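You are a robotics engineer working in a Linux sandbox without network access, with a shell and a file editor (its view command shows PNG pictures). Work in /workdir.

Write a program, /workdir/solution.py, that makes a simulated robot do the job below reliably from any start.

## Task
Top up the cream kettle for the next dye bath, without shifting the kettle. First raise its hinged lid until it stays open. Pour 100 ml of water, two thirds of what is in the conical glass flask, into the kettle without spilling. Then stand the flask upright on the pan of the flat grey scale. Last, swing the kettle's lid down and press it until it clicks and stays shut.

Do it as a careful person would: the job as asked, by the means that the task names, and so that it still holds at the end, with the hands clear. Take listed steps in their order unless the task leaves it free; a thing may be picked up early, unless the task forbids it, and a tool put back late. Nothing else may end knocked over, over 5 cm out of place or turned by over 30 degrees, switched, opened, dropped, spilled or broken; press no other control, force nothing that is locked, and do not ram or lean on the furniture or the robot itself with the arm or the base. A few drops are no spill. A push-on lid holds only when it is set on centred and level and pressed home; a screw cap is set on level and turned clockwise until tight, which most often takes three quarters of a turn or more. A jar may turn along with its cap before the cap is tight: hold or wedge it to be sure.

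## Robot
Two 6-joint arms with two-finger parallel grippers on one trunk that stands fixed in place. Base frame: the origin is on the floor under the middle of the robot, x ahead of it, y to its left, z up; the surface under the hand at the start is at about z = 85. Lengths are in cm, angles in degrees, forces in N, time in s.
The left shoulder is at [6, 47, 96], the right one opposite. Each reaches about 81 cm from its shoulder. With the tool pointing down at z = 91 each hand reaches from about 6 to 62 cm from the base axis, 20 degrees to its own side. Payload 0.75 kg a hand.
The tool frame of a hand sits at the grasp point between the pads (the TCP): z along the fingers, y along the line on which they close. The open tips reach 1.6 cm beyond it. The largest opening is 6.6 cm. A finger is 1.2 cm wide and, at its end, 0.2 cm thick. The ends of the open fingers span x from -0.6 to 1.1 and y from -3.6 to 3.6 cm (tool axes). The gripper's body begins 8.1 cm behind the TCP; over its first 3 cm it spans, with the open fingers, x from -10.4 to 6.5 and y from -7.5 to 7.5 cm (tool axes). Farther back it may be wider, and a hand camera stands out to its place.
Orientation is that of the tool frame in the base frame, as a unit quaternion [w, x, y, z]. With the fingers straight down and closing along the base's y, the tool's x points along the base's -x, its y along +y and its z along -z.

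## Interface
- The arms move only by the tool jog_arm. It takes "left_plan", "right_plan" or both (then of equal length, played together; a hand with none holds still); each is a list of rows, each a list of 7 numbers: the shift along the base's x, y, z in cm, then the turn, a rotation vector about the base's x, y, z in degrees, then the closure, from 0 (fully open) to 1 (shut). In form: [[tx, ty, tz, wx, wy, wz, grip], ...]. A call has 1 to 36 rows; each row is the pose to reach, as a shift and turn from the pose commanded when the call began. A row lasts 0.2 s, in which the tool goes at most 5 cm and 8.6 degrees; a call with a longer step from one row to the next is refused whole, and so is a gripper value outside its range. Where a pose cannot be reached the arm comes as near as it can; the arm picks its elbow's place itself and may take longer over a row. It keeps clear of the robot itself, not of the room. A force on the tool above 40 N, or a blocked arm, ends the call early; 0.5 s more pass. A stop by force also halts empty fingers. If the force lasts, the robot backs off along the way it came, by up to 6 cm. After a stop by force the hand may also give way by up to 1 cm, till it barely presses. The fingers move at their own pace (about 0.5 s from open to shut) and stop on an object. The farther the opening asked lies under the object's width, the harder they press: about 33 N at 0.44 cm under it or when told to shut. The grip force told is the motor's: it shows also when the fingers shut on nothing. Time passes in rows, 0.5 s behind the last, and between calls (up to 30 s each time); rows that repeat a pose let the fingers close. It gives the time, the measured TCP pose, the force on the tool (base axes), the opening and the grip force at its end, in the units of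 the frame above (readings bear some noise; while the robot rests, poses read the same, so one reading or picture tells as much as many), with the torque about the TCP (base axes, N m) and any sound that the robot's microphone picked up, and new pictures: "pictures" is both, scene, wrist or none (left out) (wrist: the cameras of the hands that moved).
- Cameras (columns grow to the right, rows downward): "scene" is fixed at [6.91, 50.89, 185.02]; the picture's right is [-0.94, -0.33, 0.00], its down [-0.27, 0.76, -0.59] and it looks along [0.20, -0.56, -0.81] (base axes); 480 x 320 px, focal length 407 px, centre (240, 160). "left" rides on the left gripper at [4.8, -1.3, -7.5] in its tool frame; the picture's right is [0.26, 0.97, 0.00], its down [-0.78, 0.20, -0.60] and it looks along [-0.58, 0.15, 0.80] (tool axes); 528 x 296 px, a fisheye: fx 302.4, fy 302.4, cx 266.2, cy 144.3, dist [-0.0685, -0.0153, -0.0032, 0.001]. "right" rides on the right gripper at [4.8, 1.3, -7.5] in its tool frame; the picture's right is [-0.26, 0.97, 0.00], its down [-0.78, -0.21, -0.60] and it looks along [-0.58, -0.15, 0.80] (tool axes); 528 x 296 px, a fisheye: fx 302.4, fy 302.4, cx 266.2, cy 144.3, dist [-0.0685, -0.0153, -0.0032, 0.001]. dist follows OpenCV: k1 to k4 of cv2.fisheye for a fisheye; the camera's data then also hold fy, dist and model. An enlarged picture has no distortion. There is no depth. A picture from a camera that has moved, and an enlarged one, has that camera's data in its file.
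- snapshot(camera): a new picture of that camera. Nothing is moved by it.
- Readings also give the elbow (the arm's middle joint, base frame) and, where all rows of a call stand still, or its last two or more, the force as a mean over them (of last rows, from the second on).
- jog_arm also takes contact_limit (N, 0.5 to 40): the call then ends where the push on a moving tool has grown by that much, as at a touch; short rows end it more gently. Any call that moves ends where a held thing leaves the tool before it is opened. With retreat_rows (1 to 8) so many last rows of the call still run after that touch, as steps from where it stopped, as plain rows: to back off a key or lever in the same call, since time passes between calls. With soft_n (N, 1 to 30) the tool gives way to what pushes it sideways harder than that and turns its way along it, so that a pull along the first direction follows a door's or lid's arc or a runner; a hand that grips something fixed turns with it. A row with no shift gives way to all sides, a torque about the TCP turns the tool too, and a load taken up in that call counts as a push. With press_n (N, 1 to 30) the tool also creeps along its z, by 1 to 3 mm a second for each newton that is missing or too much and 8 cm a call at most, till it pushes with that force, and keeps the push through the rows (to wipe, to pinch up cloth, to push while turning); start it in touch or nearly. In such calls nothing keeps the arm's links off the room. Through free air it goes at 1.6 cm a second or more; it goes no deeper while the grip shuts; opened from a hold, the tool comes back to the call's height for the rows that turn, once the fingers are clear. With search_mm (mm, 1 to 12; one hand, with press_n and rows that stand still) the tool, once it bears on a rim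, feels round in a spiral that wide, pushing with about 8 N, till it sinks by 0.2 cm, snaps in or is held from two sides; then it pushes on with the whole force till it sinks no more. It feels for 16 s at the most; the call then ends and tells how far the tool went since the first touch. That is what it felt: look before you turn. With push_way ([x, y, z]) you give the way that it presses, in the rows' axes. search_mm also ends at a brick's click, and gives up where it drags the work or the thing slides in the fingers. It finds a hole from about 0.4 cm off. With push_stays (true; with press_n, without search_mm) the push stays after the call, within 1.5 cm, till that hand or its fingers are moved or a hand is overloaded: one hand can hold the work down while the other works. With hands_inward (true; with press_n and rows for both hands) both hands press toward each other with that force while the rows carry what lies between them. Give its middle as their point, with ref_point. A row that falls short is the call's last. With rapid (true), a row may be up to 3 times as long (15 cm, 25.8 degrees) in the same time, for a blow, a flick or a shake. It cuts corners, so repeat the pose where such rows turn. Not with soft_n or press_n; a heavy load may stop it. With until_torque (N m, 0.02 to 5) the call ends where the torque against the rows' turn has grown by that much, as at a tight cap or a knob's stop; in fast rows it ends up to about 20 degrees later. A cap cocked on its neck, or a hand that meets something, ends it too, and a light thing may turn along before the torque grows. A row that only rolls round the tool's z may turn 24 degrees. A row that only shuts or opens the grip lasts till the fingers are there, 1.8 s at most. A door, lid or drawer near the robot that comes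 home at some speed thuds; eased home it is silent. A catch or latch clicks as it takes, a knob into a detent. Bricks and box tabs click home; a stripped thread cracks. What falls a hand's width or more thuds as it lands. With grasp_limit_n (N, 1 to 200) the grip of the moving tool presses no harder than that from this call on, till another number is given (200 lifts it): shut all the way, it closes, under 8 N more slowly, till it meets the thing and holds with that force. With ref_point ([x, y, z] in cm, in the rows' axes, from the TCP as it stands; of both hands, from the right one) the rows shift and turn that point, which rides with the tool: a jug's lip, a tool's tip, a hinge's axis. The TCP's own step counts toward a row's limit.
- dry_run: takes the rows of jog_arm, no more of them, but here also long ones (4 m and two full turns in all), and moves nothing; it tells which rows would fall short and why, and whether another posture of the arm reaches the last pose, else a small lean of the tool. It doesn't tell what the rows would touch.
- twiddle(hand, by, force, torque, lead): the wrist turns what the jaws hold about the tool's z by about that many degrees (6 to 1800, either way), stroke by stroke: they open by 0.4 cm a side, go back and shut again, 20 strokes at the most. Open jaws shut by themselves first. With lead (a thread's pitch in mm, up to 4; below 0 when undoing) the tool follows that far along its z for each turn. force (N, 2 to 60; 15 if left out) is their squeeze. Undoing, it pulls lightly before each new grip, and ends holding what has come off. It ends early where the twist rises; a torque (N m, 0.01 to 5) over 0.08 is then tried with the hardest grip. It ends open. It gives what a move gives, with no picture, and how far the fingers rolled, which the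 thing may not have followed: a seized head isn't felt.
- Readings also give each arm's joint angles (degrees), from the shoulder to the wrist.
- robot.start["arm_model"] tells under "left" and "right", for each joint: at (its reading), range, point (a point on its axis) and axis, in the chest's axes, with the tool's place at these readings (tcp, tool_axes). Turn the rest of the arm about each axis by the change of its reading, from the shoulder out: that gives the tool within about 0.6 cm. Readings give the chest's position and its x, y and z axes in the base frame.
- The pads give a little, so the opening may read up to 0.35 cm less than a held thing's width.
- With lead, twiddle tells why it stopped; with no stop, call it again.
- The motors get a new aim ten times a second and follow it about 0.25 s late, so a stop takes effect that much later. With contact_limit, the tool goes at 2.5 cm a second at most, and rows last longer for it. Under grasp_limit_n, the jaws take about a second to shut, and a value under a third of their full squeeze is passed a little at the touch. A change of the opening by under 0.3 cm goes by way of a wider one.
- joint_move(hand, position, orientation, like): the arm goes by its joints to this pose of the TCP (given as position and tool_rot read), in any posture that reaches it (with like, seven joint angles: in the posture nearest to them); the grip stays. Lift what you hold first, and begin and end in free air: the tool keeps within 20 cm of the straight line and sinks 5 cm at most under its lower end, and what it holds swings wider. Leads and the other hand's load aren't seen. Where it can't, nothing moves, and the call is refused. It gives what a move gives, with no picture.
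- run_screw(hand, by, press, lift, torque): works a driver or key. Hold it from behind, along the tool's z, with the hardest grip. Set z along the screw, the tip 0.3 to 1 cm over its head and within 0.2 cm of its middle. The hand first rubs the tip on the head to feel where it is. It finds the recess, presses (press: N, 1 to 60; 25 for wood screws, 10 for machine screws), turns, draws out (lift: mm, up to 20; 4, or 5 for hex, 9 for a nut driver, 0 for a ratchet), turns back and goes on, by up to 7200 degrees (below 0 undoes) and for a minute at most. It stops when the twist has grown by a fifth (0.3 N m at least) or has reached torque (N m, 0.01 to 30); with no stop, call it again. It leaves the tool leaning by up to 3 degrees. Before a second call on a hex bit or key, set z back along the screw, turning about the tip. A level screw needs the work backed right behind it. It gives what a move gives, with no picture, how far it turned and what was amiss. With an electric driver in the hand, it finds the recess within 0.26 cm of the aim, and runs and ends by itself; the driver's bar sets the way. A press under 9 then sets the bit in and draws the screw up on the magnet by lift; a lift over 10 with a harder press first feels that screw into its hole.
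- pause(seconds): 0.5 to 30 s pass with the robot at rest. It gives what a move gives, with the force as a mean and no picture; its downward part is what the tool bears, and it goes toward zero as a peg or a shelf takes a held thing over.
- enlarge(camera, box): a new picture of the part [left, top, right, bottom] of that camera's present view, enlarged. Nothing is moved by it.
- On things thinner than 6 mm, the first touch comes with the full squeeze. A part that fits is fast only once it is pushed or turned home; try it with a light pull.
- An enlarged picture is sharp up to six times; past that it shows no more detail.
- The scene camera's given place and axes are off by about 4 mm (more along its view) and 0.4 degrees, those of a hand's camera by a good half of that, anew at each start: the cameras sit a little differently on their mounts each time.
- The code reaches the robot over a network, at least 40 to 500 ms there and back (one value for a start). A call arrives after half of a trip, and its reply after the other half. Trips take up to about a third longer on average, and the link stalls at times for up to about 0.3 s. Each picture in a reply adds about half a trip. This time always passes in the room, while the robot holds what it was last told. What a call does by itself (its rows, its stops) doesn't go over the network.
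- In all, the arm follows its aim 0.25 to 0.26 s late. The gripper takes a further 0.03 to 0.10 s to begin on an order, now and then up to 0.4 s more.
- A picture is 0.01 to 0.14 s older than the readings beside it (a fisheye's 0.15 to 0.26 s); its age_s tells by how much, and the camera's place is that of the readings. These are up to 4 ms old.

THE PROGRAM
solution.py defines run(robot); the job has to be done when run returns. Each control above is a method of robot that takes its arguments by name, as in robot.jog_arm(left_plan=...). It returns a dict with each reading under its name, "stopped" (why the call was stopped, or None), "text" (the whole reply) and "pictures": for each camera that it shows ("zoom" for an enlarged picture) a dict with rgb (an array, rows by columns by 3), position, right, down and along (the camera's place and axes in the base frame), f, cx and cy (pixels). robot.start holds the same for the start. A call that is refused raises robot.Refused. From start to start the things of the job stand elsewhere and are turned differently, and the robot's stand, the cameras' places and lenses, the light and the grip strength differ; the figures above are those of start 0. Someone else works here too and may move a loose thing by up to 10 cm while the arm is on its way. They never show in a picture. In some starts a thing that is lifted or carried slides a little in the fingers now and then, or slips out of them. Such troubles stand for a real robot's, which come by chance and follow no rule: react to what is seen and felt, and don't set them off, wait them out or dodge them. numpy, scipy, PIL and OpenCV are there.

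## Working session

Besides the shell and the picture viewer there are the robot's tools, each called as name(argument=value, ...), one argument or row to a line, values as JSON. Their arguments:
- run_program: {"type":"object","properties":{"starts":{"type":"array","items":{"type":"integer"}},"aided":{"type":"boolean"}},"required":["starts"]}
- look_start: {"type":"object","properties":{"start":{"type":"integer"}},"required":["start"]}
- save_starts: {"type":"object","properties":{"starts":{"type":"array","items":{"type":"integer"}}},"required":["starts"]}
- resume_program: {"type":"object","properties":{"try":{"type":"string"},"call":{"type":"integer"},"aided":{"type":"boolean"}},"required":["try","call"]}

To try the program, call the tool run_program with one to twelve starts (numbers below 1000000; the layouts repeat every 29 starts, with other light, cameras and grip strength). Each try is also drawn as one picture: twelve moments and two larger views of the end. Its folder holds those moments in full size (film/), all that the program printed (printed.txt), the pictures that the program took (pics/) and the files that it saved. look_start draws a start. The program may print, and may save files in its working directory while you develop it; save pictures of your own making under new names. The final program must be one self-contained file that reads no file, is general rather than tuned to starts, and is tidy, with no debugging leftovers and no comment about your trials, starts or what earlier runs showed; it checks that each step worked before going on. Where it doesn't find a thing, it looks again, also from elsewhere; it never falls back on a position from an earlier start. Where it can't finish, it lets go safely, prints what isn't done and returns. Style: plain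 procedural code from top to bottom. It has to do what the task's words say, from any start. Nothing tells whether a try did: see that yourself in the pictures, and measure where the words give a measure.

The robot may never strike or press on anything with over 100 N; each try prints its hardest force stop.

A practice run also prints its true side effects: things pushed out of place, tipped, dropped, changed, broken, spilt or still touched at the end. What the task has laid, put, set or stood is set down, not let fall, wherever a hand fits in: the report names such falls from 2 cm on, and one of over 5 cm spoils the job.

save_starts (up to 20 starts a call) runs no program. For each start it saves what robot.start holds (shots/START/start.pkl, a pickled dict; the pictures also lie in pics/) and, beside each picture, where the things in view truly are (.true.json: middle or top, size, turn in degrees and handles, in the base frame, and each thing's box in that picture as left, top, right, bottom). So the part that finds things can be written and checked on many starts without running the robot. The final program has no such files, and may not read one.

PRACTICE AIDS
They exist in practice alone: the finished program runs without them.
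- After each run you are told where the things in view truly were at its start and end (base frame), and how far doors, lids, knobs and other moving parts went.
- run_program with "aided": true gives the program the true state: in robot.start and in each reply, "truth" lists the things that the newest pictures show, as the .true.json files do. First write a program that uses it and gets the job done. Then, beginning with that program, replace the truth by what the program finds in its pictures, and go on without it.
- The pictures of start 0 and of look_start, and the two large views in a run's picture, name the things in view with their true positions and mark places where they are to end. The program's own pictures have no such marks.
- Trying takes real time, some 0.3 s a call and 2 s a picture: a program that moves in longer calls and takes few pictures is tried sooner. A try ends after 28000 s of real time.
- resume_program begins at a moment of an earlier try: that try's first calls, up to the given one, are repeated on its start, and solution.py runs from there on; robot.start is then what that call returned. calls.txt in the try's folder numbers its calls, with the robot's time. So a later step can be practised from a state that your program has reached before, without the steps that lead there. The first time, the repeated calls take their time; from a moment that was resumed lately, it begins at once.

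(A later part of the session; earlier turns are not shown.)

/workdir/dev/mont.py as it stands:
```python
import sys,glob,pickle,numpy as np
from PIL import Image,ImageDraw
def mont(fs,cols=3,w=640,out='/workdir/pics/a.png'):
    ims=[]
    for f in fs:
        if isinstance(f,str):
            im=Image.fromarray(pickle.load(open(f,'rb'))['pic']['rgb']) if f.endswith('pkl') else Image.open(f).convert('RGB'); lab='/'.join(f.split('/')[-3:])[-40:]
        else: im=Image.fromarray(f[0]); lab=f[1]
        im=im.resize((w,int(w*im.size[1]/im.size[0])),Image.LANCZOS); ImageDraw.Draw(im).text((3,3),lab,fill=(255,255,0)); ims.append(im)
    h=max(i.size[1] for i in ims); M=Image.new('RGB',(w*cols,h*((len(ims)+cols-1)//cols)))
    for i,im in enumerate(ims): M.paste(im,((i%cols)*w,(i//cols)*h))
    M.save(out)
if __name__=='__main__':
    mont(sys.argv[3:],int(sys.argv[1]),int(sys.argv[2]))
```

```bash
cd /workdir && cat src/p5.py src/p6.py src/p7.py
```

```text
# --------------------------------------------------------------------------------- the flask

def neck_hold(slope):
    """The tool's pose in the flask's frame: on the neck, sloping down, with the camera on top."""
    turn = axes(heading(0, -slope), heading(-90))
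    return pose(NECK * UP - turn @ [.25, 0, -.3], turn)


def raised(flask, by):
    return pose(by * UP) @ flask


def on_pan(azimuth):
    return pose(apply(standing(world['scale']), PAN), [0, 0, azimuth])


def pouring(style, tilt):
    """The flask's pose as it tips to one side, its lip coming in over the kettle's mouth."""
    lip, azimuth, side, away = style
    early = max(0, 1 - tilt / 70) * np.array(away)
    return (pose(apply(standing(world['kettle']), lip), [0, 0, azimuth])
            @ pose((early + [0, .8, 0]) * [1, side, 1], [side * tilt, 0, 0]) @ pose([0, side * 1.8, -14.5]))


def room(path, hold):
    """The least gap along a path with the flask in the hand."""
    gap = 2.5
    for q in path or []:
        gap = min(gap, clearance('right', q, 3.4, hold=hold))
        if gap < 1.2:
            break
    return gap if path and gap >= 1.2 else 0


def carry_path(q, goal, hold):
    """Joint angles that take the upright flask to a pose, swinging round the shoulder, or None."""
    start = forward('right', q)[0]
    for rise in (0, 6, 12):
        for end in inverse('right', goal @ hold):
            if end[4] * q[4] < 0:
                continue
            twist = rotvec(goal @ hold @ inv(start))
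            tools = []
            for s in np.linspace(0, 1, int(abs(end - q).max() / 3.5) + 4)[1:]:
                wrist = forward('right', q + (end - q) * s)[2] + rise * np.sin(np.pi * s) * UP
                tools.append(pose(wrist, rot(twist * s) @ start[:3, :3]) @ pose([0, 0, HAND]))
            path = trace('right', q, tools)
            if room(path, hold):
                return path
    return None


def pour_styles(hold, wide):
    """The ways to hold the tipped flask over the kettle, best first, each with a posture in it.

    The lip stays near the middle of the kettle's mouth, or with wide, goes out to half its radius.
    """
    found = []
    radial = bearing(world['kettle'] - SHOULDER['right'])
    if wide:
        turns, spots = np.arange(-60, 61, 4), [2.6 * heading(a)[:2] for a in range(0, 360, 30)]
    else:
        turns, spots = np.arange(-100, 101, 8), [(0, 0), (-1.5, 0), (1.5, 0), (0, 1.5), (0, -1.5)]
    for turn, side, spot in itertools.product(turns, (1, -1), spots):
        for height in (24, 25, 26.5, 28, 30, 32, 34, 36):
            style = np.array([spot[0] - .5, spot[1], height]), radial + turn, side
            tools = [pouring((*style, 0), tilt) @ hold for tilt in (97, 84, 70)]
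            paths = list(filter(None, [trace('right', q, tools) for q in inverse('right', tools[0])]))
            gap = paths and room(paths[0], hold)
            for path in paths if gap else []:
                ease = min(abs(path[1][4]), path[1][2] - 8, 30) / 15 - abs(turn) / 100
                found.append((gap + ease - .35 * height - .4 * norm(spot), style, path[-1]))
            if gap > 2 if paths else True:
                break
    return [plan[1:] for plan in sorted(found, key=lambda plan: -plan[0])]


def set_down_path(q, hold):
    """The way from this posture to above the pan, and the flask's pose on the pan, or None."""
    azimuth = bearing((forward('right', q)[0] @ inv(hold))[:, 0]) - q[0]
    azimuth += bearing(world['scale'] - SHOULDER['right'])
    for turn in sorted(range(-60, 61, 10), key=abs):
        goal = on_pan(azimuth + turn)
        path = carry_path(q, raised(goal, 5), hold)
        down = path and trace('right', path[-1], [goal @ hold, drawn_back(goal @ hold)])
        if down and room(down[:1], hold) and clearance('right', down[1], at='flask') > 1:
            return path, goal
    return None


def pour_plan(postures, hold, wide):
    """A style of pouring that can be reached from one of these postures: the style, which one, the way."""
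    for style, tipped in pour_styles(hold, wide)[:60]:
        for away in ((0, 12, 3), (-8, 10, 1), (-15, 4, 1), (-4, 7, 8), (0, 0, 13), (-16, 0, 5)):
            tools = [pouring((*style, away), tilt) @ hold for tilt in range(60, -1, -10)]
            path = trace('right', tipped, tools)
            if not room(path, hold):
                continue
            for q in [q for q in postures if (q * path[-1])[3:5].min() > 0][:3]:
                way = carry_path(q, pouring((*style, away), 0), hold)
                if way and abs(way[-1] - path[-1]).max() < 1 and set_down_path(way[-1], hold):
                    return (*style, away), q, way
    return None


def flask_plan():
    """How to take the flask so that it can be tipped and set down: the hold and the posture before it."""
    plans = []
    for wide, slope in ((False, 20), (False, 11), (False, 32), (True, 11), (True, 20)):
        if wide and plans:
            break
        hold, grasps = neck_hold(slope), []
        for azimuth in range(-180, 180, 6):
            flask = standing([*world['flask'][:2], azimuth])
            tools = [drawn_back(flask @ hold), flask @ hold, raised(flask, LIFT) @ hold]
            for path in filter(None, [trace('right', q, tools) for q in inverse('right', tools[0])]):
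                if min(clearance('right', q, at='flask') for q in path) > 1.2:
                    strain = max(6 - min(self_gap('right', q) for q in path), 0) + abs(path[0][4]) / 30
                    grasps.append((strain + max(path[0][2] - 140, 0) / 5, tuple(path[-1]), path[0]))
        before = {lifted: q for _, lifted, q in sorted(grasps)}
        plan = before and pour_plan([np.array(q) for q in before], hold, wide)
        if plan:
            plans.append((plan[0][0][2], slope, hold, before[tuple(plan[1])], plan))
            if plan[0][0][2] < 27:
                break
    return min(plans)[2:] if plans else None


def flask_pose():
    return tool_pose('right') @ inv(now['hold'])


def flask_tilt():
    return np.degrees(np.arccos(flask_pose()[2, 2]))


def in_fingers():
    return 2.7 < now['right_gripper_width'] < 4.2


def carry(path):
    need(path, 'there is no way on for the flask')
    arrived = drive('right', path)
    need(in_fingers(), 'the flask left the fingers')
    need(arrived, 'the arm with the flask was stopped')


def near_side(pic, seen, profile):
    """The brightness along a profile of the flask, on the side that faces the camera."""
    near = np.array([heading(bearing(inv(seen)[:3, 3]) + a) for a in range(-35, 36)])
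    wall = near * profile[:, :1, None] + profile[:, 1:, None] * UP
    return np.median(sample(pic['layers'][..., 0], project(pic, apply(seen, wall))), axis=1)


def darkness(shade, width):
    """How much darker each place of a brightness profile is than both its sides."""
    padded = np.pad(shade, width, 'edge')
    return np.minimum(padded[:-2 * width], padded[2 * width:]) - shade


def check_hold():
    """Sees how far the flask has slid in the fingers, going by the dark band of its lip."""
    pic = photograph('right')
    seen, slides, fits = inv(camera_pose(pic, world)) @ flask_pose(), np.arange(-2.7, 1.7, .05), []
    for x, y in itertools.product((0, -.35, .35, -.7, .7), (0, -.2, .2)):
        shade = near_side(pic, seen @ pose([x, y, 0]), FLASK_BRIM + slides[:, None] * [0, 1])
        guess = seen @ pose([x, y, slides[darkness(shade, 5).argmax()]])
        found = fit(pic, guess, held_edges, NECK, [.2, .2, .2, 1, 1, .01], (5, 3, 2.5))
        fits.append((found['quality'], difference(seen, found['seen'], NECK) * [1, 0, 1, 0, 1, 0]))
    # The lip's inner edges also fit a flask that is farther off, so such a fit has to be clearly better.
    quality, step = max(fits, key=lambda f: f[0] * (1 - .2 * max(f[1][0], 0) - .05 * abs(f[1][0])))
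    if quality > GOOD['flask']:
        now['hold'] = inv(nudge(step, NECK)) @ now['hold']


def grasp_neck(hold):
    """Goes in to the flask's neck by sight, grasps it and lifts. Tells whether the flask came along."""
    azimuth = bearing(tool_pose('right')[:, 2])
    for back in (3., 0.):
        if has_moved('flask', 'right') is not False:
            return False
        flask = standing([*world['flask'][:2], azimuth])
        if not move('right', drawn_back(flask @ hold, back)):
            return False
    settle('right', flask @ hold, .2)
    grip('right', 0, grasp_limit_n=200)
    now.update({'hold': hold, 'flask home': flask})
    for height, step in ((1.5, .5), (LIFT, 2.)):
        if in_fingers():
            move('right', raised(flask, height) @ hold, step)
    return in_fingers()


def take_flask():
    """Takes the flask by the neck and lifts it."""
    if not calibrated('right'):
        calibrate('right', 'flask', 3)
    if not any(view['camera'] == 'right' and view['place'].startswith('scale') for view in views):
        calibrate('right', 'scale', 2)
    for _ in range(6):
        plan = flask_plan()
        need(plan, 'there is no way to take the flask and tip it over the kettle')
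        hold, q = plan[:2]
        grip('right', OPENING)
        if travel('right', q, 3.):
            if grasp_neck(hold):
                forget('flask')
                return
            now['hold'] = None
            grip('right', OPENING)
            move('right', forward('right', q)[0])
        if has_moved('flask', 'right') is None:
            park('right')
            find('flask')
    need(False, 'the flask could not be taken')


def tip(style, last, step):
    first = flask_tilt()
    tilts = np.linspace(first, last, int(abs(last - first) / step) + 2)[1:]
    carry(trace('right', joints('right'), [pouring(style, tilt) @ now['hold'] for tilt in tilts], strict=False))


def pour(tilt):
    """Tips the flask over the kettle as far as this, and rights it. Gives the tilt that it reached."""
    for _ in range(4):
        check_hold()
        has_moved('kettle')
        plan = pour_plan([joints('right')], now['hold'], False) or pour_plan([joints('right')], now['hold'], True)
        need(plan, 'there is no way to tip the flask over the kettle')
        style, _, path = plan
        now['style'] = style
        carry(path)
        if has_moved('kettle'):
            continue
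        check_hold()
        tip(style, 62, 4)
        if not has_moved('kettle'):
            break
        tip(style, 0, 4)
    else:
        need(False, 'the kettle keeps moving')
    need(not now['clicked'], 'the lid has fallen shut')
    check_hold()
    tip(style, 72, 2)
    tip(style, tilt - 1.5, .7)
    for _ in range(3):
        if tilt - flask_tilt() > .2:
            roll = np.array([0, 0, 0, 0, 0, style[2] * (tilt - flask_tilt())])
            carry([joints('right') + roll * share for share in (.3, .7, 1)])
    call('pause', seconds=3.)
    reached = flask_tilt()
    tip(style, 65, 4)
    tip(style, 0, 4)
    return reached


def over_pan():
    """Takes the flask to above the pan. Gives the pose in which it is to stand there."""
    for _ in range(4):
        check_hold()
        has_moved('scale')
        way = set_down_path(joints('right'), now['hold'])
        need(way, 'there is no way to the scale')
        carry(way[0])
        if not has_moved('scale'):
            return way[1]
    need(False, 'the scale keeps moving')


def fit_flask(pic, flask, ml):
    """Fits the upright flask, with so much water, near this pose."""
    def shape(eye):
        return level_edges(eye, ml)

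    seen = slide(pic, [inv(camera_pose(pic, world)) @ flask], shape, 30)
    return fit(pic, seen, shape, MIDDLE['flask'], [.5, .5, .5, 1.5, 1.5, .01])


def gauge():
    """The ml in the held flask, by the band between the water's surface and its foot, or None."""
    pic = photograph('scene', apply(flask_pose(), MIDDLE['flask'] * UP), 8)
    amounts = np.arange(10, 200.)
    levels = [water_profile(ml)[1, 1] for ml in amounts]
    ml = max((50, 75, 110, 150), key=lambda ml: fit_flask(pic, flask_pose(), ml)['quality'])
    for _ in range(3):
        found, (radius, level) = fit_flask(pic, flask_pose(), ml), water_profile(ml)[1]
        seen, depths = found['seen'], np.arange(-.8, level + 1.2, .02)
        shade = near_side(pic, seen, np.c_[radius + .275 * depths, level - depths])
        top = depths[((np.roll(shade, -5) - np.roll(shade, 5)) * (abs(depths) < .3)).argmax()]
        foot = depths[(darkness(shade, 9) * (depths > top + .4) * (depths < level + 1)).argmax()]
        lean = radius * (camera_pose(pic, world) @ seen)[2, :3] @ heading(bearing(inv(seen)[:3, 3]))
        ml = np.interp(foot - top + lean + FLASK_FOOT, levels, amounts)
    return ml if found['quality'] > GOOD['flask'] else None


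def in_sight(flask):
    """Whether the kettle leaves the scene camera a clear view of a flask at this pose."""
    to_kettle = inv(standing(world['kettle']))
    eye = (to_kettle @ camera_pose(now['scene picture'], world))[:3, 3]
    foot = apply(to_kettle @ flask, rings(FLASK_INSIDE[:1], 12))
    return len(unhidden(foot, eye, now['lid'], 60)) == len(foot)


def water_left():
    """Holds the flask still over the plain pan and gauges its water. Gives the ml, or None."""
    goal = over_pan()
    for shift in ((0, 0, 5), (0, -4, 5), (0, -2, 11), (5, -3, 6), (-5, -3, 6)):
        flask = pose(shift) @ goal
        path = in_sight(flask) and carry_path(joints('right'), flask, now['hold'])
        if path:
            carry(path)
            settle('right', flask @ now['hold'], .2)
            readings = []
            for seconds in (2., .7, .6):
                call('pause', seconds=seconds)
                readings.append(gauge())
            if all(readings):
                return np.median(readings)
    return None


def stand_flask(goal):
    """Lowers the flask till it bears on what is under this pose, lets go and draws back."""
    check_hold()
    move('right', raised(goal, 1.2) @ now['hold'])
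    settle('right', raised(goal, 1.2) @ now['hold'], .2)
    for depth in (.5, .9, 1.3, 1.7):
        move('right', raised(goal, -depth) @ now['hold'], step=.3, free=False)
        if flask_pose()[2, 3] > goal[2, 3] - depth + .25:
            break
    grip('right', OPENING)
    now['hold'] = None
    move('right', drawn_back(tool_pose('right')))
    world['flask'] = np.r_[goal[:2, 3], 0]


def pour_and_measure():
    """Tips the flask a little short, sees how much is left, and tips farther for the rest."""
    wanted = FULL_ML - POUR_ML
    for _ in range(4):
        reached = pour(now['tilt'])
        now['ml'] = min(now['ml'], wanted + 4)
        left = water_left()
        if left is None:
            print('The water in the flask cannot be seen: the amount goes by the tilt alone.')
            return
        now.update(ml=left, tilt=reached + (left - wanted - 1) / ML_PER_DEGREE)
        if left < wanted + 5:
            return
    need(left < wanted + 10, f'only {FULL_ML - left:.0f} ml have run out')


def with_flask(step):
    """Does a step with the flask in the hand. A flask that slips out is looked for and taken anew."""
    for _ in range(3):
        if now['hold'] is None:
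            take_flask()
        try:
            return step()
        except RuntimeError:
            if now['hold'] is None or in_fingers():
                raise
        now['hold'] = None
        grip('right', OPENING)
        park('right')
        find('flask')
    need(False, 'the flask keeps slipping out')


def top_up():
    with_flask(pour_and_measure)


def weigh():
    """Stands the flask on the pan and sees that it stays there."""
    goal = with_flask(over_pan)
    stand_flask(goal)
    pics = [photograph('right')]
    park('right')
    pics.append(photograph('scene', apply(goal, MIDDLE['flask'] * UP), 8))
    if all(fit_flask(pic, goal, now['ml'])['quality'] < GOOD['flask'] for pic in pics):
        find('flask')
        need(norm(world['flask'][:2] - goal[:2, 3]) < 5, 'the flask does not stand on the pan')




# ----------------------------------------------------------------------------------- the job

def begin(robot):
    for store in (now, world, views):
        store.clear()
    now.update(robot.start, robot=robot, lid=0., ml=FULL_ML, tilt=FIRST_TILT, hold=None, clicked=False)
    world.update(scene=np.zeros(6), left=np.zeros(12), right=np.zeros(12))
    for hand in SIDE:
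        now.update({hand + ' grip': 0., hand + ' aim': read_joints(hand), hand + ' lead': np.zeros((3, 6))})
        now[hand + ' picture'] = prepare(hand, robot.start['pictures'][hand])


def find_things():
    for thing in ('kettle', 'flask', 'scale'):
        find(thing)


def put_flask_back():
    if flask_tilt() > 15:
        tip(now['style'], 0, 4)
    path = carry_path(joints('right'), raised(now['flask home'], LIFT), now['hold'])
    if path:
        carry(path)
    stand_flask(now['flask home'] if path else over_pan())


def let_go_safely():
    """Stands a held flask back on the bench, lets go of the lid and takes the hands clear."""
    for hand in SIDE:
        try:
            if hand == 'right' and now['hold'] is not None and in_fingers():
                put_flask_back()
            elif now[hand + ' grip'] > .5:
                grip(hand, KNOB_OPENING)
                move(hand, drawn_back(tool_pose(hand)))
            park(hand)
        except (RuntimeError, now['robot'].Refused) as trouble:
            print(f'The {hand} hand is not clear: {trouble}.')


def run(robot):
    begin(robot)
    steps = [('finding the things', find_things), ('raising the lid', open_lid), ('pouring 100 ml', top_up),
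             ('standing the flask on the scale', weigh), ('shutting the lid', shut_lid)]
    for k, (_, step) in enumerate(steps):
        try:
            step()
        except (RuntimeError, robot.Refused) as trouble:
            print(f'Stopped: {trouble}. Not done: ' + ', '.join(name for name, _ in steps[k:]) + '.')
            return let_go_safely()
    print(f'Done: about {FULL_ML - now["ml"]:.0f} ml poured, the flask on the scale, the lid shut.')
```

View /workdir/pics/a.png

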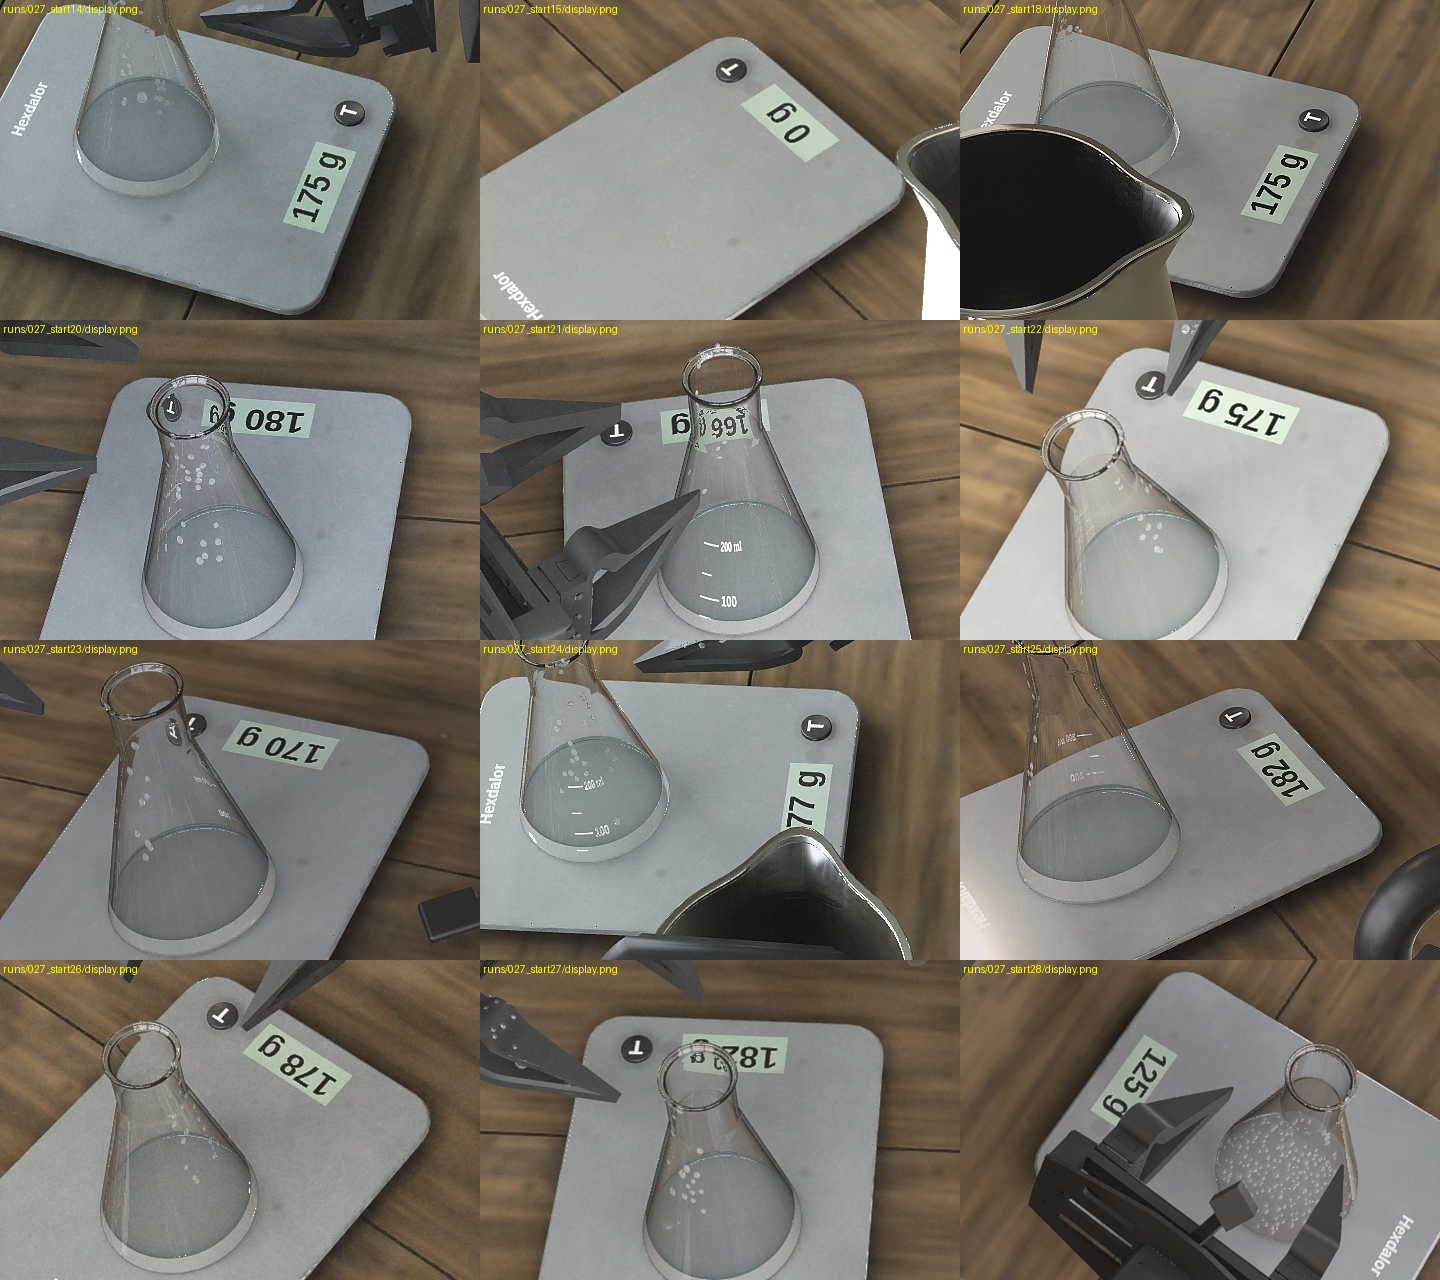

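```bash
cd /workdir && cat dev/x8.py; cat dev/rep.sh; cat dev/hook.py 2>/dev/null | head -80; ls runs/027_start28 runs/027_start28/pics | head -150
```

```text
def _show(r): return np.round(np.hstack(r),2).tolist() if isinstance(r,tuple) else np.round(r,2).tolist() if isinstance(r,(float,np.ndarray)) else r
def _wrap(name,after=None,show=False):
    f=globals()[name]
    def g(*a,**k):
        L('>>',name); del _qs[:]; r=f(*a,**k); L('<<',name,str(_show(r))[:60] if show else '',str(_qs) if show and _qs else '',TR())
        if after: after(r)
        return r
    globals()[name]=g
for _f in ('take_knob','swing','let_go_of_knob','over_pan'): _wrap(_f)
for _f in ('pinch_knob','see_knob','lid_in_scene','water_left','gauge','pour','has_moved','grasp_neck'): _wrap(_f,show=True)
_wrap('check_hold',lambda r:L('HOLD',difference(inv(neck_hold(np.degrees(np.arcsin(-now['hold'][2,2])))),inv(now['hold']),NECK),'slope',float(np.degrees(np.arcsin(-now['hold'][2,2]))),'pose',apply(flask_pose(),7.25*UP),float(flask_tilt())),True)
for _f in ('open_lid','take_flask','top_up','weigh','shut_lid'): _wrap(_f,lambda r,n=_f:save(n))
_wrap('stand_flask',lambda r:cv2.imwrite('display.png',photograph('scene',apply(standing(world['scale']),np.array([-4,0,2.])),9)['rgb'][...,::-1]))
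#!/bin/bash
# one line a start: gauge, pours, slides, troubles
cd /workdir/runs; for d in $(ls -d $1_start* | sort -t t -k3 -n); do python3 - $d <<'PY'
import re,sys,ast
L=open(sys.argv[1]+'/log.txt').read().split('\n'); o=[]; h=None
for l in L:
    t=l[1:l.find(']')]
    if m:=re.search(r'<< (water_left|pour) (\S+)',l): o.append(m[1][0]+m[2][:5])
    elif m:=re.search(r'HOLD (\[.*?\]) slope (\S+)',l):
        v=ast.literal_eval(m[1]); v=(v[0],v[2])
        if h and max(abs(v[0]-h[0]),abs(v[1]-h[1]))>.45: o.append(f'slide@{t}({v[0]:+.1f},{v[1]:+.1f})')
        h=v
    elif m:=re.search(r'<< (has_moved (True|None)|grasp_neck False|pinch_knob None|see_knob None|lid_in_scene \S+)',l): o.append(f'{m[1]}@{t}')
    elif l.endswith('>> take_knob'): o.append('K')
    elif 'REFUSED' in l: o.append('ref')
    elif ' call ' in l and re.search(r'w [\d.]+ [-\d.]+ +\S',l) : o.append(re.sub(r'.* w [\d.]+ [-\d.]+ +','',l)[:50].replace('heard: ','')+'@'+t)
print(sys.argv[1],*o)
PY
done


# ======== DEV HOOK
import pickle as _pk, time as _tm
_log=open('log.txt','w'); _n=[0]
def L(*a):
    print(f"[{now.get('t',0):.1f}]",*[np.round(x,2).tolist() if isinstance(x,(np.ndarray,float,list)) else x for x in a],file=_log,flush=True)
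def truth_places(things):
    T={t['name']:t for t in things}; o={}
    if 'kettle lid' in T:
        c=np.array(T['kettle lid']['centre']); o['lid']=T['kettle lid']['now']
    if 'kettle' in T: k=T['kettle']; o['kettle']=np.r_[(np.array(k['centre'])-2.8*heading(k['yaw']))[:2],k['yaw']]
    if 'conical flask' in T: o['flask']=np.r_[T['conical flask']['centre'],T['conical flask']['tilt']]
    if 'yarn scale pan' in T: o['scale']=np.r_[np.array(T['yarn scale pan']['top'][:2])-[1.8,0],0]
    return o
def TR(): return {k:np.round(v,1).tolist() for k,v in truth_places(now.get('truth',[])).items()}
_call=call
def call(name,**a):
    _q0=read_joints(a.get('hand','left'))
    try: r=_call(name,**a)
    except Exception as e: L('REFUSED',name,str(e)[:300]); raise
    extra=[l for l in r['text'].split('\n') if l and not l.startswith(('left_','right_','chest','t:','truth','left joints','right joints'))]
    if name not in('snapshot','enlarge'):
        h=a.get('hand') or ('left' if 'left_plan' in a else 'right')
        L(' call',_n[0]+1,name,h,len(a.get(h+'_plan',[])),'q',read_joints(h).round().astype(int),'F',now[h+'_contact_force'],'w',now[h+'_gripper_width'],now[h+'_grip_force'],r['stopped'] or '',' | '.join(extra)[:300])
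    _n[0]+=1
    if name=='joint_move' and not r['stopped']:
        j=a['like']; s=SIDE[h]; print(h,*_q0.round(2),s*j[0],j[1]+11.3,j[3]-11.2,s*j[4],j[5],s*j[6],*read_joints(h).round(2),file=_lag,flush=True)
    return r
_lag=open('lag.txt','w')
_drive=drive
def drive(hand,path,*a,**k):
    q0=read_joints(hand); r=_drive(hand,path,*a,**k)
    L('  drive miss',difference(forward(hand,path[-1])[0],tool_pose(hand),0),'dq',read_joints(hand)-q0,'lag',now[hand+' aim']-read_joints(hand)); return r
_fit=fit; _k=[0]; _qs=[]
def fit(pic,seen,shape,middle,slack,*a,**k):
    r=_fit(pic,seen,shape,middle,slack,*a,**k)
    if middle in (NECK,KNOB[2]): _qs.append(round(float(r['quality']),2)); return r
    _k[0]+=1
    im=cv2.resize(pic['rgb'],None,fx=2,fy=2,interpolation=cv2.INTER_CUBIC)
    for u,v in in_picture(pic,r['seen'],shape(inv(r['seen'])[:3,3]))[1]*2: cv2.circle(im,(int(u),int(v)),1,(255,0,0),-1)
    cv2.imwrite(f'f{_k[0]:03d}_{pic["camera"]}.jpg',im[...,::-1]); L(' fit',_k[0],pic['camera'],middle,'q',float(r['quality'])); return r
_photograph=photograph
def photograph(camera,*a):
    pic=_photograph(camera,*a)
    _pk.dump(dict(pic={k:v for k,v in pic.items() if k not in('layers','maps')},world=dict(world),now={k:v for k,v in now.items() if k not in('robot','pictures') and 'picture' not in k}),open(f'k{_n[0]:03d}_{camera}.pkl','wb')); return pic
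_remember=remember
def remember(pic,thing,found):
    _remember(pic,thing,found); L(' remember',thing,world[thing],pic['camera'],world[pic['camera']],'misfit',[float(round(norm(misfit(v,world)),1)) for v in views],TR().get(thing,''))
def rebegin(robot):
    now.clear(); world.clear(); views.clear()
    now.update(robot.start, robot=robot, lid=0., ml=FULL_ML, hold=None, clicked=False)
    world.update(scene=np.zeros(6), left=np.zeros(12), right=np.zeros(12))
def restore(robot,f):
    w,v,n=_pk.load(open('/workdir/runs/'+f,'rb')); world.update(w); views.extend(v); now.update(n); now.update(robot=robot)
def save(tag):
    _pk.dump((dict(world),list(views),{k:v for k,v in now.items() if k not in('robot','pictures','truth')}),open(f'state_{tag}.pkl','wb')); L('SAVED',tag,'after call',_n[0])
runs/027_start28:
calls.txt
display.png
f001_scene.jpg
f002_scene.jpg
f003_scene.jpg
f004_scene.jpg
f005_left.jpg
f006_scene.jpg
f007_left.jpg
f008_scene.jpg
f009_left.jpg
f010_scene.jpg
f011_left.jpg
f012_left.jpg
f013_scene.jpg
f014_scene.jpg
f015_right.jpg
f016_scene.jpg
f017_right.jpg
f018_scene.jpg
f019_right.jpg
f020_scene.jpg
f021_right.jpg
f022_scene.jpg
f023_right.jpg
f024_right.jpg
f025_right.jpg
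f026_scene.jpg
f027_scene.jpg
f028_scene.jpg
f029_scene.jpg
f030_scene.jpg
f031_scene.jpg
f032_scene.jpg
f033_scene.jpg
f034_scene.jpg
f035_scene.jpg
f036_scene.jpg
f037_scene.jpg
f038_scene.jpg
f039_scene.jpg
f040_scene.jpg
f041_scene.jpg
f042_scene.jpg
f043_scene.jpg
f044_scene.jpg
f045_scene.jpg
f046_scene.jpg
f047_scene.jpg
f048_scene.jpg
f049_scene.jpg
f050_scene.jpg
f051_scene.jpg
f052_scene.jpg
f053_scene.jpg
f054_scene.jpg
f055_scene.jpg
f056_scene.jpg
f057_scene.jpg
f058_scene.jpg
f059_scene.jpg
f060_scene.jpg
f061_scene.jpg
f062_scene.jpg
f063_scene.jpg
f064_scene.jpg
f065_scene.jpg
f066_scene.jpg
f067_scene.jpg
f068_scene.jpg
f069_scene.jpg
f070_scene.jpg
f071_scene.jpg
f072_scene.jpg
f073_scene.jpg
f074_scene.jpg
f075_scene.jpg
f076_scene.jpg
f077_scene.jpg
f078_scene.jpg
f079_scene.jpg
f080_scene.jpg
f081_scene.jpg
f082_scene.jpg
f083_scene.jpg
f084_scene.jpg
f085_scene.jpg
f086_scene.jpg
f087_scene.jpg
f088_scene.jpg
f089_scene.jpg
f090_scene.jpg
f091_scene.jpg
f092_scene.jpg
f093_scene.jpg
f094_scene.jpg
f095_scene.jpg
f096_scene.jpg
f097_scene.jpg
f098_scene.jpg
f099_scene.jpg
f100_scene.jpg
f101_scene.jpg
f102_scene.jpg
f103_scene.jpg
f104_scene.jpg
f105_scene.jpg
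f106_scene.jpg
f107_scene.jpg
f108_scene.jpg
f109_scene.jpg
f110_scene.jpg
f111_scene.jpg
f112_scene.jpg
f113_scene.jpg
f114_scene.jpg
f115_scene.jpg
f116_scene.jpg
f117_scene.jpg
f118_scene.jpg
f119_scene.jpg
f120_scene.jpg
f121_scene.jpg
f122_scene.jpg
f123_scene.jpg
f124_scene.jpg
f125_scene.jpg
f126_scene.jpg
f127_scene.jpg
f128_scene.jpg
f129_scene.jpg
f130_scene.jpg
f131_scene.jpg
f132_right.jpg
f133_left.jpg
film
film.png
k001_scene.pkl
k002_scene.pkl
k003_scene.pkl
k004_scene.pkl
k005_scene.pkl
k006_scene.pkl
k009_scene.pkl
k010_left.pkl
k014_scene.pkl
k015_left.pkl
k020_scene.pkl
k021_left.pkl
```

```bash
cd /workdir && grep -n -B12 -A6 "stopped in row" runs/027_start15/log.txt | cut -c1-330 | head -60; echo; grep -n -E "gauge|water_left|pour " runs/027_start28/log.txt | cut -c1-250
```

```text
190-[127.8] HOLD [-0.2, -0.0, 0.08, 0.0, 0.0, 0.0] slope 10.09 pose [37.94, -37.56, 99.31] 1.23
191-[127.8] >> has_moved
192-[127.8]  fit 26 scene 14.0 q 0.48
193-[127.8] << has_moved False  {'lid': 82.0, 'kettle': [42.4, 11.0, 123.0], 'flask': [37.9, -38.0, 99.3, 0.0], 'scale': [49.0, -15.0, 0.0]}
194-[136.9]  call 108 jog_arm right 32 q [34, 59, 29, 70, 57, 100] F [-27.3, -18.5, -7.1] w 3.21 31.7  
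195-[136.9]   drive miss [-0.45, -0.33, 0.31, 0.68, -0.63, -0.21] dq [48.2, 61.8, -102.5, -18.0, -12.1, 46.9] lag [0.18, -0.72, -1.14, 0.67, -0.13, 0.06]
196-[136.9] >> has_moved
197-[136.9]  fit 27 scene 14.0 q 0.48
198-[136.9] << has_moved False  {'lid': 82.0, 'kettle': [42.4, 11.0, 123.0], 'flask': [54.5, 1.6, 104.6, 0.0], 'scale': [49.0, -15.0, 0.0]}
199-[136.9] >> check_hold
200-[136.9] << check_hold None [0.59, 0.3, 0.6, 0.56, 0.4, 0.57, 0.36, 0.27, 0.49, 0.35, 0.29, 0.36, 0.33, 0.33, 0.46] {'lid': 82.0, 'kettle': [42.4, 11.0, 123.0], 'flask': [54.5, 1.6, 104.6, 0.0], 'scale': [49.0, -15.0, 0.0]}
201-[136.9] HOLD [-0.04, -0.0, 0.04, 0.0, 0.0, 0.0] slope 10.86 pose [54.72, 2.11, 104.72] 0.16
202:[139.4]  call 111 jog_arm right 16 q [34, 57, 32, 70, 54, 94] F [-27.5, -16.7, -8.0] w 3.21 32.1 stopped in row 3 (right hand): the force on the tool passed its limit at 40 N (the readings are from after the stop); the commanded pose is now the measured one stops so far: 1, the hardest at 40 N | stopped in row 3 (right hand)
203-[139.4]   drive miss [-8.27, 0.97, -4.93, 11.07, -0.18, 54.93] dq [0.8, -1.8, 2.8, -0.4, -2.4, -6.1] lag [0.0, 0.0, 0.0, 0.0, 0.0, 0.0]
204-[140.4]  call 112 joint_move left 0 q [-2, -15, 75, 2, 84, 3] F [0.7, 2.0, -6.9] w 4.63 0.1  stops so far: 1, the hardest at 40 N
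205-[147.8]  call 113 jog_arm right 32 q [-15, -4, 130, 88, 71, 54] F [14.7, -1.4, -5.6] w 3.21 31.8  stops so far: 1, the hardest at 40 N
206-[147.8]   drive miss [1.79, 0.13, -0.49, -0.16, 1.72, -0.61] dq [-49.6, -61.6, 98.5, 18.7, 15.9, -39.7] lag [0.45, -0.37, 1.24, 0.71, -0.62, -1.28]
207-[147.8] >> stand_flask
208-[147.8] >> check_hold

205:[133.9] << pour 92.45 [0.49, 0.27, 0.48, 0.28, 0.21, 0.27, 0.21, 0.24, 0.45, 0.25, 0.2, 0.27, 0.21, 0.19, 0.38] {'lid': 81.9, 'kettle': [34.1, 10.7, 22.0], 'flask': [25.1, -3.8, 105.5, 1.0], 'scale': [44.0, -15.0, 0.0]}
206:[133.9] >> water_left
225:[142.4] >> gauge
233:[142.4] << gauge 62.29  {'lid': 81.9, 'kettle': [34.1, 10.7, 22.0], 'flask': [45.6, -14.9, 99.2, 0.0], 'scale': [44.0, -15.0, 0.0]}
235:[144.2] >> gauge
243:[144.2] << gauge 125.48  {'lid': 81.9, 'kettle': [34.1, 10.7, 22.0], 'flask': [45.6, -14.9, 99.2, 0.0], 'scale': [44.0, -15.0, 0.0]}
245:[145.8] >> gauge
253:[145.8] << gauge 55.81  {'lid': 81.9, 'kettle': [34.1, 10.7, 22.0], 'flask': [45.5, -14.9, 99.2, 0.0], 'scale': [44.0, -15.0, 0.0]}
254:[145.8] << water_left 62.29  {'lid': 81.9, 'kettle': [34.1, 10.7, 22.0], 'flask': [45.5, -14.9, 99.2, 0.0], 'scale': [44.0, -15.0, 0.0]}
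289:[175.8] << pour 94.24 [0.49, 0.23, 0.47, 0.28, 0.23, 0.3, 0.21, 0.23, 0.46, 0.26, 0.23, 0.2, 0.22, 0.2, 0.37] {'lid': 81.8, 'kettle': [34.1, 10.7, 22.0], 'flask': [25.0, -3.7, 105.5, 1.0], 'scale': [44.0, -15.0, 0.0]}
290:[175.8] >> water_left
309:[184.6] >> gauge
317:[184.6] << gauge 68.38  {'lid': 81.8, 'kettle': [34.1, 10.7, 22.0], 'flask': [45.9, -15.0, 99.4, 1.0], 'scale': [44.0, -15.0, 0.0]}
319:[186.4] >> gauge
327:[186.4] << gauge 97.37  {'lid': 81.8, 'kettle': [34.1, 10.7, 22.0], 'flask': [45.9, -15.0, 99.5, 1.0], 'scale': [44.0, -15.0, 0.0]}
329:[188.1] >> gauge
337:[188.1] << gauge 135.71  {'lid': 81.8, 'kettle': [34.1, 10.7, 22.0], 'flask': [45.9, -15.0, 99.6, 1.0], 'scale': [44.0, -15.0, 0.0]}
338:[188.1] << water_left 97.37  {'lid': 81.8, 'kettle': [34.1, 10.7, 22.0], 'flask': [45.9, -15.0, 99.6, 1.0], 'scale': [44.0, -15.0, 0.0]}
374:[221.0] << pour 100.71 [0.49, 0.23, 0.49, 0.28, 0.2, 0.33, 0.23, 0.22, 0.48, 0.22, 0.22, 0.25, 0.21, 0.21, 0.45] {'lid': 81.8, 'kettle': [34.1, 10.7, 22.0], 'flask': [25.0, -3.7, 105.2, 1.0], 'scale': [44.0, -15.0, 0.0]}
375:[221.0] >> water_left
392:[228.8] >> gauge
400:[228.8] << gauge 74.82  {'lid': 81.8, 'kettle': [34.1, 10.7, 22.0], 'flask': [45.8, -14.9, 99.2, 1.0], 'scale': [44.0, -15.0, 0.0]}
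402:[230.6] >> gauge
410:[230.6] << gauge 84.94  {'lid': 81.8, 'kettle': [34.1, 10.7, 22.0], 'flask': [45.8, -14.9, 99.2, 1.0], 'scale': [44.0, -15.0, 0.0]}
412:[232.3] >> gauge
420:[232.3] << gauge 72.09  {'lid': 81.8, 'kettle': [34.1, 10.7, 22.0], 'flask': [45.9, -14.9, 99.2, 1.0], 'scale': [44.0, -15.0, 0.0]}
421:[232.3] << water_left 74.82  {'lid': 81.8, 'kettle': [34.1, 10.7, 22.0], 'flask': [45.9, -14.9, 99.2, 1.0], 'scale': [44.0, -15.0, 0.0]}
457:[266.5] << pour 104.23 [0.46, 0.27, 0.49, 0.28, 0.2, 0.24, 0.23, 0.22, 0.45, 0.23, 0.22, 0.26, 0.22, 0.21, 0.36] {'lid': 81.8, 'kettle': [34.1, 10.7, 22.0], 'flask': [25.1, -3.7, 105.3, 1.0], 'scale': [44.0, -15.0, 0.0]}
458:[266.5] >> water_left
475:[274.2] >> gauge
483:[274.2] << gauge 18.73  {'lid': 81.8, 'kettle': [34.1, 10.7, 22.0], 'flask': [45.8, -14.8, 99.2, 1.0], 'scale': [44.0, -15.0, 0.0]}
485:[276.0] >> gauge
493:[276.0] << gauge 43.92  {'lid': 81.8, 'kettle': [34.1, 10.7, 22.0], 'flask': [45.8, -14.8, 99.2, 1.0], 'scale': [44.0, -15.0, 0.0]}
495:[277.6] >> gauge
503:[277.6] << gauge 147.27  {'lid': 81.8, 'kettle': [34.1, 10.7, 22.0], 'flask': [45.9, -14.8, 99.2, 1.0], 'scale': [44.0, -15.0, 0.0]}
504:[277.6] << water_left 43.92  {'lid': 81.8, 'kettle': [34.1, 10.7, 22.0], 'flask': [45.9, -14.8, 99.2, 1.0], 'scale': [44.0, -15.0, 0.0]}
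```

```bash
cd /workdir && sed -n 206,254p runs/027_start28/log.txt | cut -c1-170; python3 dev/mont.py 3 640 runs/027_start28/f0{38,41,44,45,48,51}_scene.jpg
```

```text
[133.9] >> water_left
[133.9] >> over_pan
[133.9] >> check_hold
[133.9] << check_hold None [0.43, 0.36, 0.59, 0.54, 0.28, 0.39, 0.38, 0.31, 0.47, 0.32, 0.29, 0.27, 0.39, 0.25, 0.52] {'lid': 81.9, 'kettle': [34.1, 10.7, 22.0], 'flask':
[133.9] HOLD [-0.13, -0.0, -0.01, 0.0, 0.0, 0.0] slope 20.43 pose [25.32, -3.85, 105.47] 1.12
[133.9] >> has_moved
[133.9]  fit 29 scene 1.8 q 0.75
[133.9] << has_moved False  {'lid': 81.9, 'kettle': [34.1, 10.7, 22.0], 'flask': [25.1, -3.8, 105.5, 1.0], 'scale': [44.0, -15.0, 0.0]}
[137.4]  call 112 jog_arm right 11 q [25, 19, 99, 90, 41, 66] F [-13.4, -4.5, -2.3] w 3.17 32.7  
[137.4]   drive miss [-0.03, -0.08, 0.11, -0.16, -0.25, -0.3] dq [-30.6, 15.4, -5.6, 8.8, 13.2, -19.6] lag [-0.35, -0.38, -0.93, 0.71, 0.51, -0.54]
[137.4] >> has_moved
[137.4]  fit 30 scene 1.8 q 0.75
[137.4] << has_moved False  {'lid': 81.9, 'kettle': [34.1, 10.7, 22.0], 'flask': [45.8, -14.8, 99.1, 1.0], 'scale': [44.0, -15.0, 0.0]}
[137.4] << over_pan   {'lid': 81.9, 'kettle': [34.1, 10.7, 22.0], 'flask': [45.8, -14.8, 99.1, 1.0], 'scale': [44.0, -15.0, 0.0]}
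[138.9]  call 114 jog_arm right 3 q [24, 19, 99, 90, 41, 66] F [-13.6, -4.6, -2.7] w 3.17 33.6  
[138.9]   drive miss [0.05, 0.21, -0.06, -0.2, 0.05, -0.22] dq [-0.5, 0.1, -0.2, 0.1, 0.5, -0.1] lag [-0.15, -0.48, -0.73, 0.72, 0.51, -0.44]
[139.8]  call 115 jog_arm right 1 q [24, 19, 99, 91, 41, 66] F [16.3, 7.5, -3.7] w 3.17 33.1  
[139.8]   drive miss [-0.01, -0.0, -0.06, 0.08, 0.1, 0.63] dq [0.1, -0.1, 0.3, 0.2, 0.2, 0.6] lag [0.1, -2.54, -0.01, 0.59, 0.31, 0.23]
[142.4]  call 116 pause right 0 q [24, 19, 99, 91, 41, 66] F [13.6, 6.6, -5.5] w 3.17 33.2  
[142.4] >> gauge
[142.4]  fit 31 scene 6.0 q 0.45
[142.4]  fit 32 scene 6.0 q 0.36
[142.4]  fit 33 scene 6.0 q 0.35
[142.4]  fit 34 scene 6.0 q 0.36
[142.4]  fit 35 scene 6.0 q 0.45
[142.4]  fit 36 scene 6.0 q 0.44
[142.4]  fit 37 scene 6.0 q 0.45
[142.4] << gauge 62.29  {'lid': 81.9, 'kettle': [34.1, 10.7, 22.0], 'flask': [45.6, -14.9, 99.2, 0.0], 'scale': [44.0, -15.0, 0.0]}
[144.2]  call 118 pause right 0 q [24, 19, 99, 91, 41, 66] F [12.5, 5.5, -5.1] w 3.17 33.4  
[144.2] >> gauge
[144.2]  fit 38 scene 6.0 q 0.45
[144.2]  fit 39 scene 6.0 q 0.39
[144.2]  fit 40 scene 6.0 q 0.36
[144.2]  fit 41 scene 6.0 q 0.37
[144.2]  fit 42 scene 6.0 q 0.45
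[144.2]  fit 43 scene 6.0 q 0.37
[144.2]  fit 44 scene 6.0 q 0.39
[144.2] << gauge 125.48  {'lid': 81.9, 'kettle': [34.1, 10.7, 22.0], 'flask': [45.6, -14.9, 99.2, 0.0], 'scale': [44.0, -15.0, 0.0]}
[145.8]  call 120 pause right 0 q [24, 19, 99, 91, 41, 66] F [11.4, 4.7, -4.7] w 3.17 32.6  
[145.8] >> gauge
[145.8]  fit 45 scene 6.0 q 0.44
[145.8]  fit 46 scene 6.0 q 0.36
[145.8]  fit 47 scene 6.0 q 0.35
[145.8]  fit 48 scene 6.0 q 0.36
[145.8]  fit 49 scene 6.0 q 0.44
[145.8]  fit 50 scene 6.0 q 0.37
[145.8]  fit 51 scene 6.0 q 0.36
[145.8] << gauge 55.81  {'lid': 81.9, 'kettle': [34.1, 10.7, 22.0], 'flask': [45.5, -14.9, 99.2, 0.0], 'scale': [44.0, -15.0, 0.0]}
[145.8] << water_left 62.29  {'lid': 81.9, 'kettle': [34.1, 10.7, 22.0], 'flask': [45.5, -14.9, 99.2, 0.0], 'scale': [44.0, -15.0, 0.0]}
```

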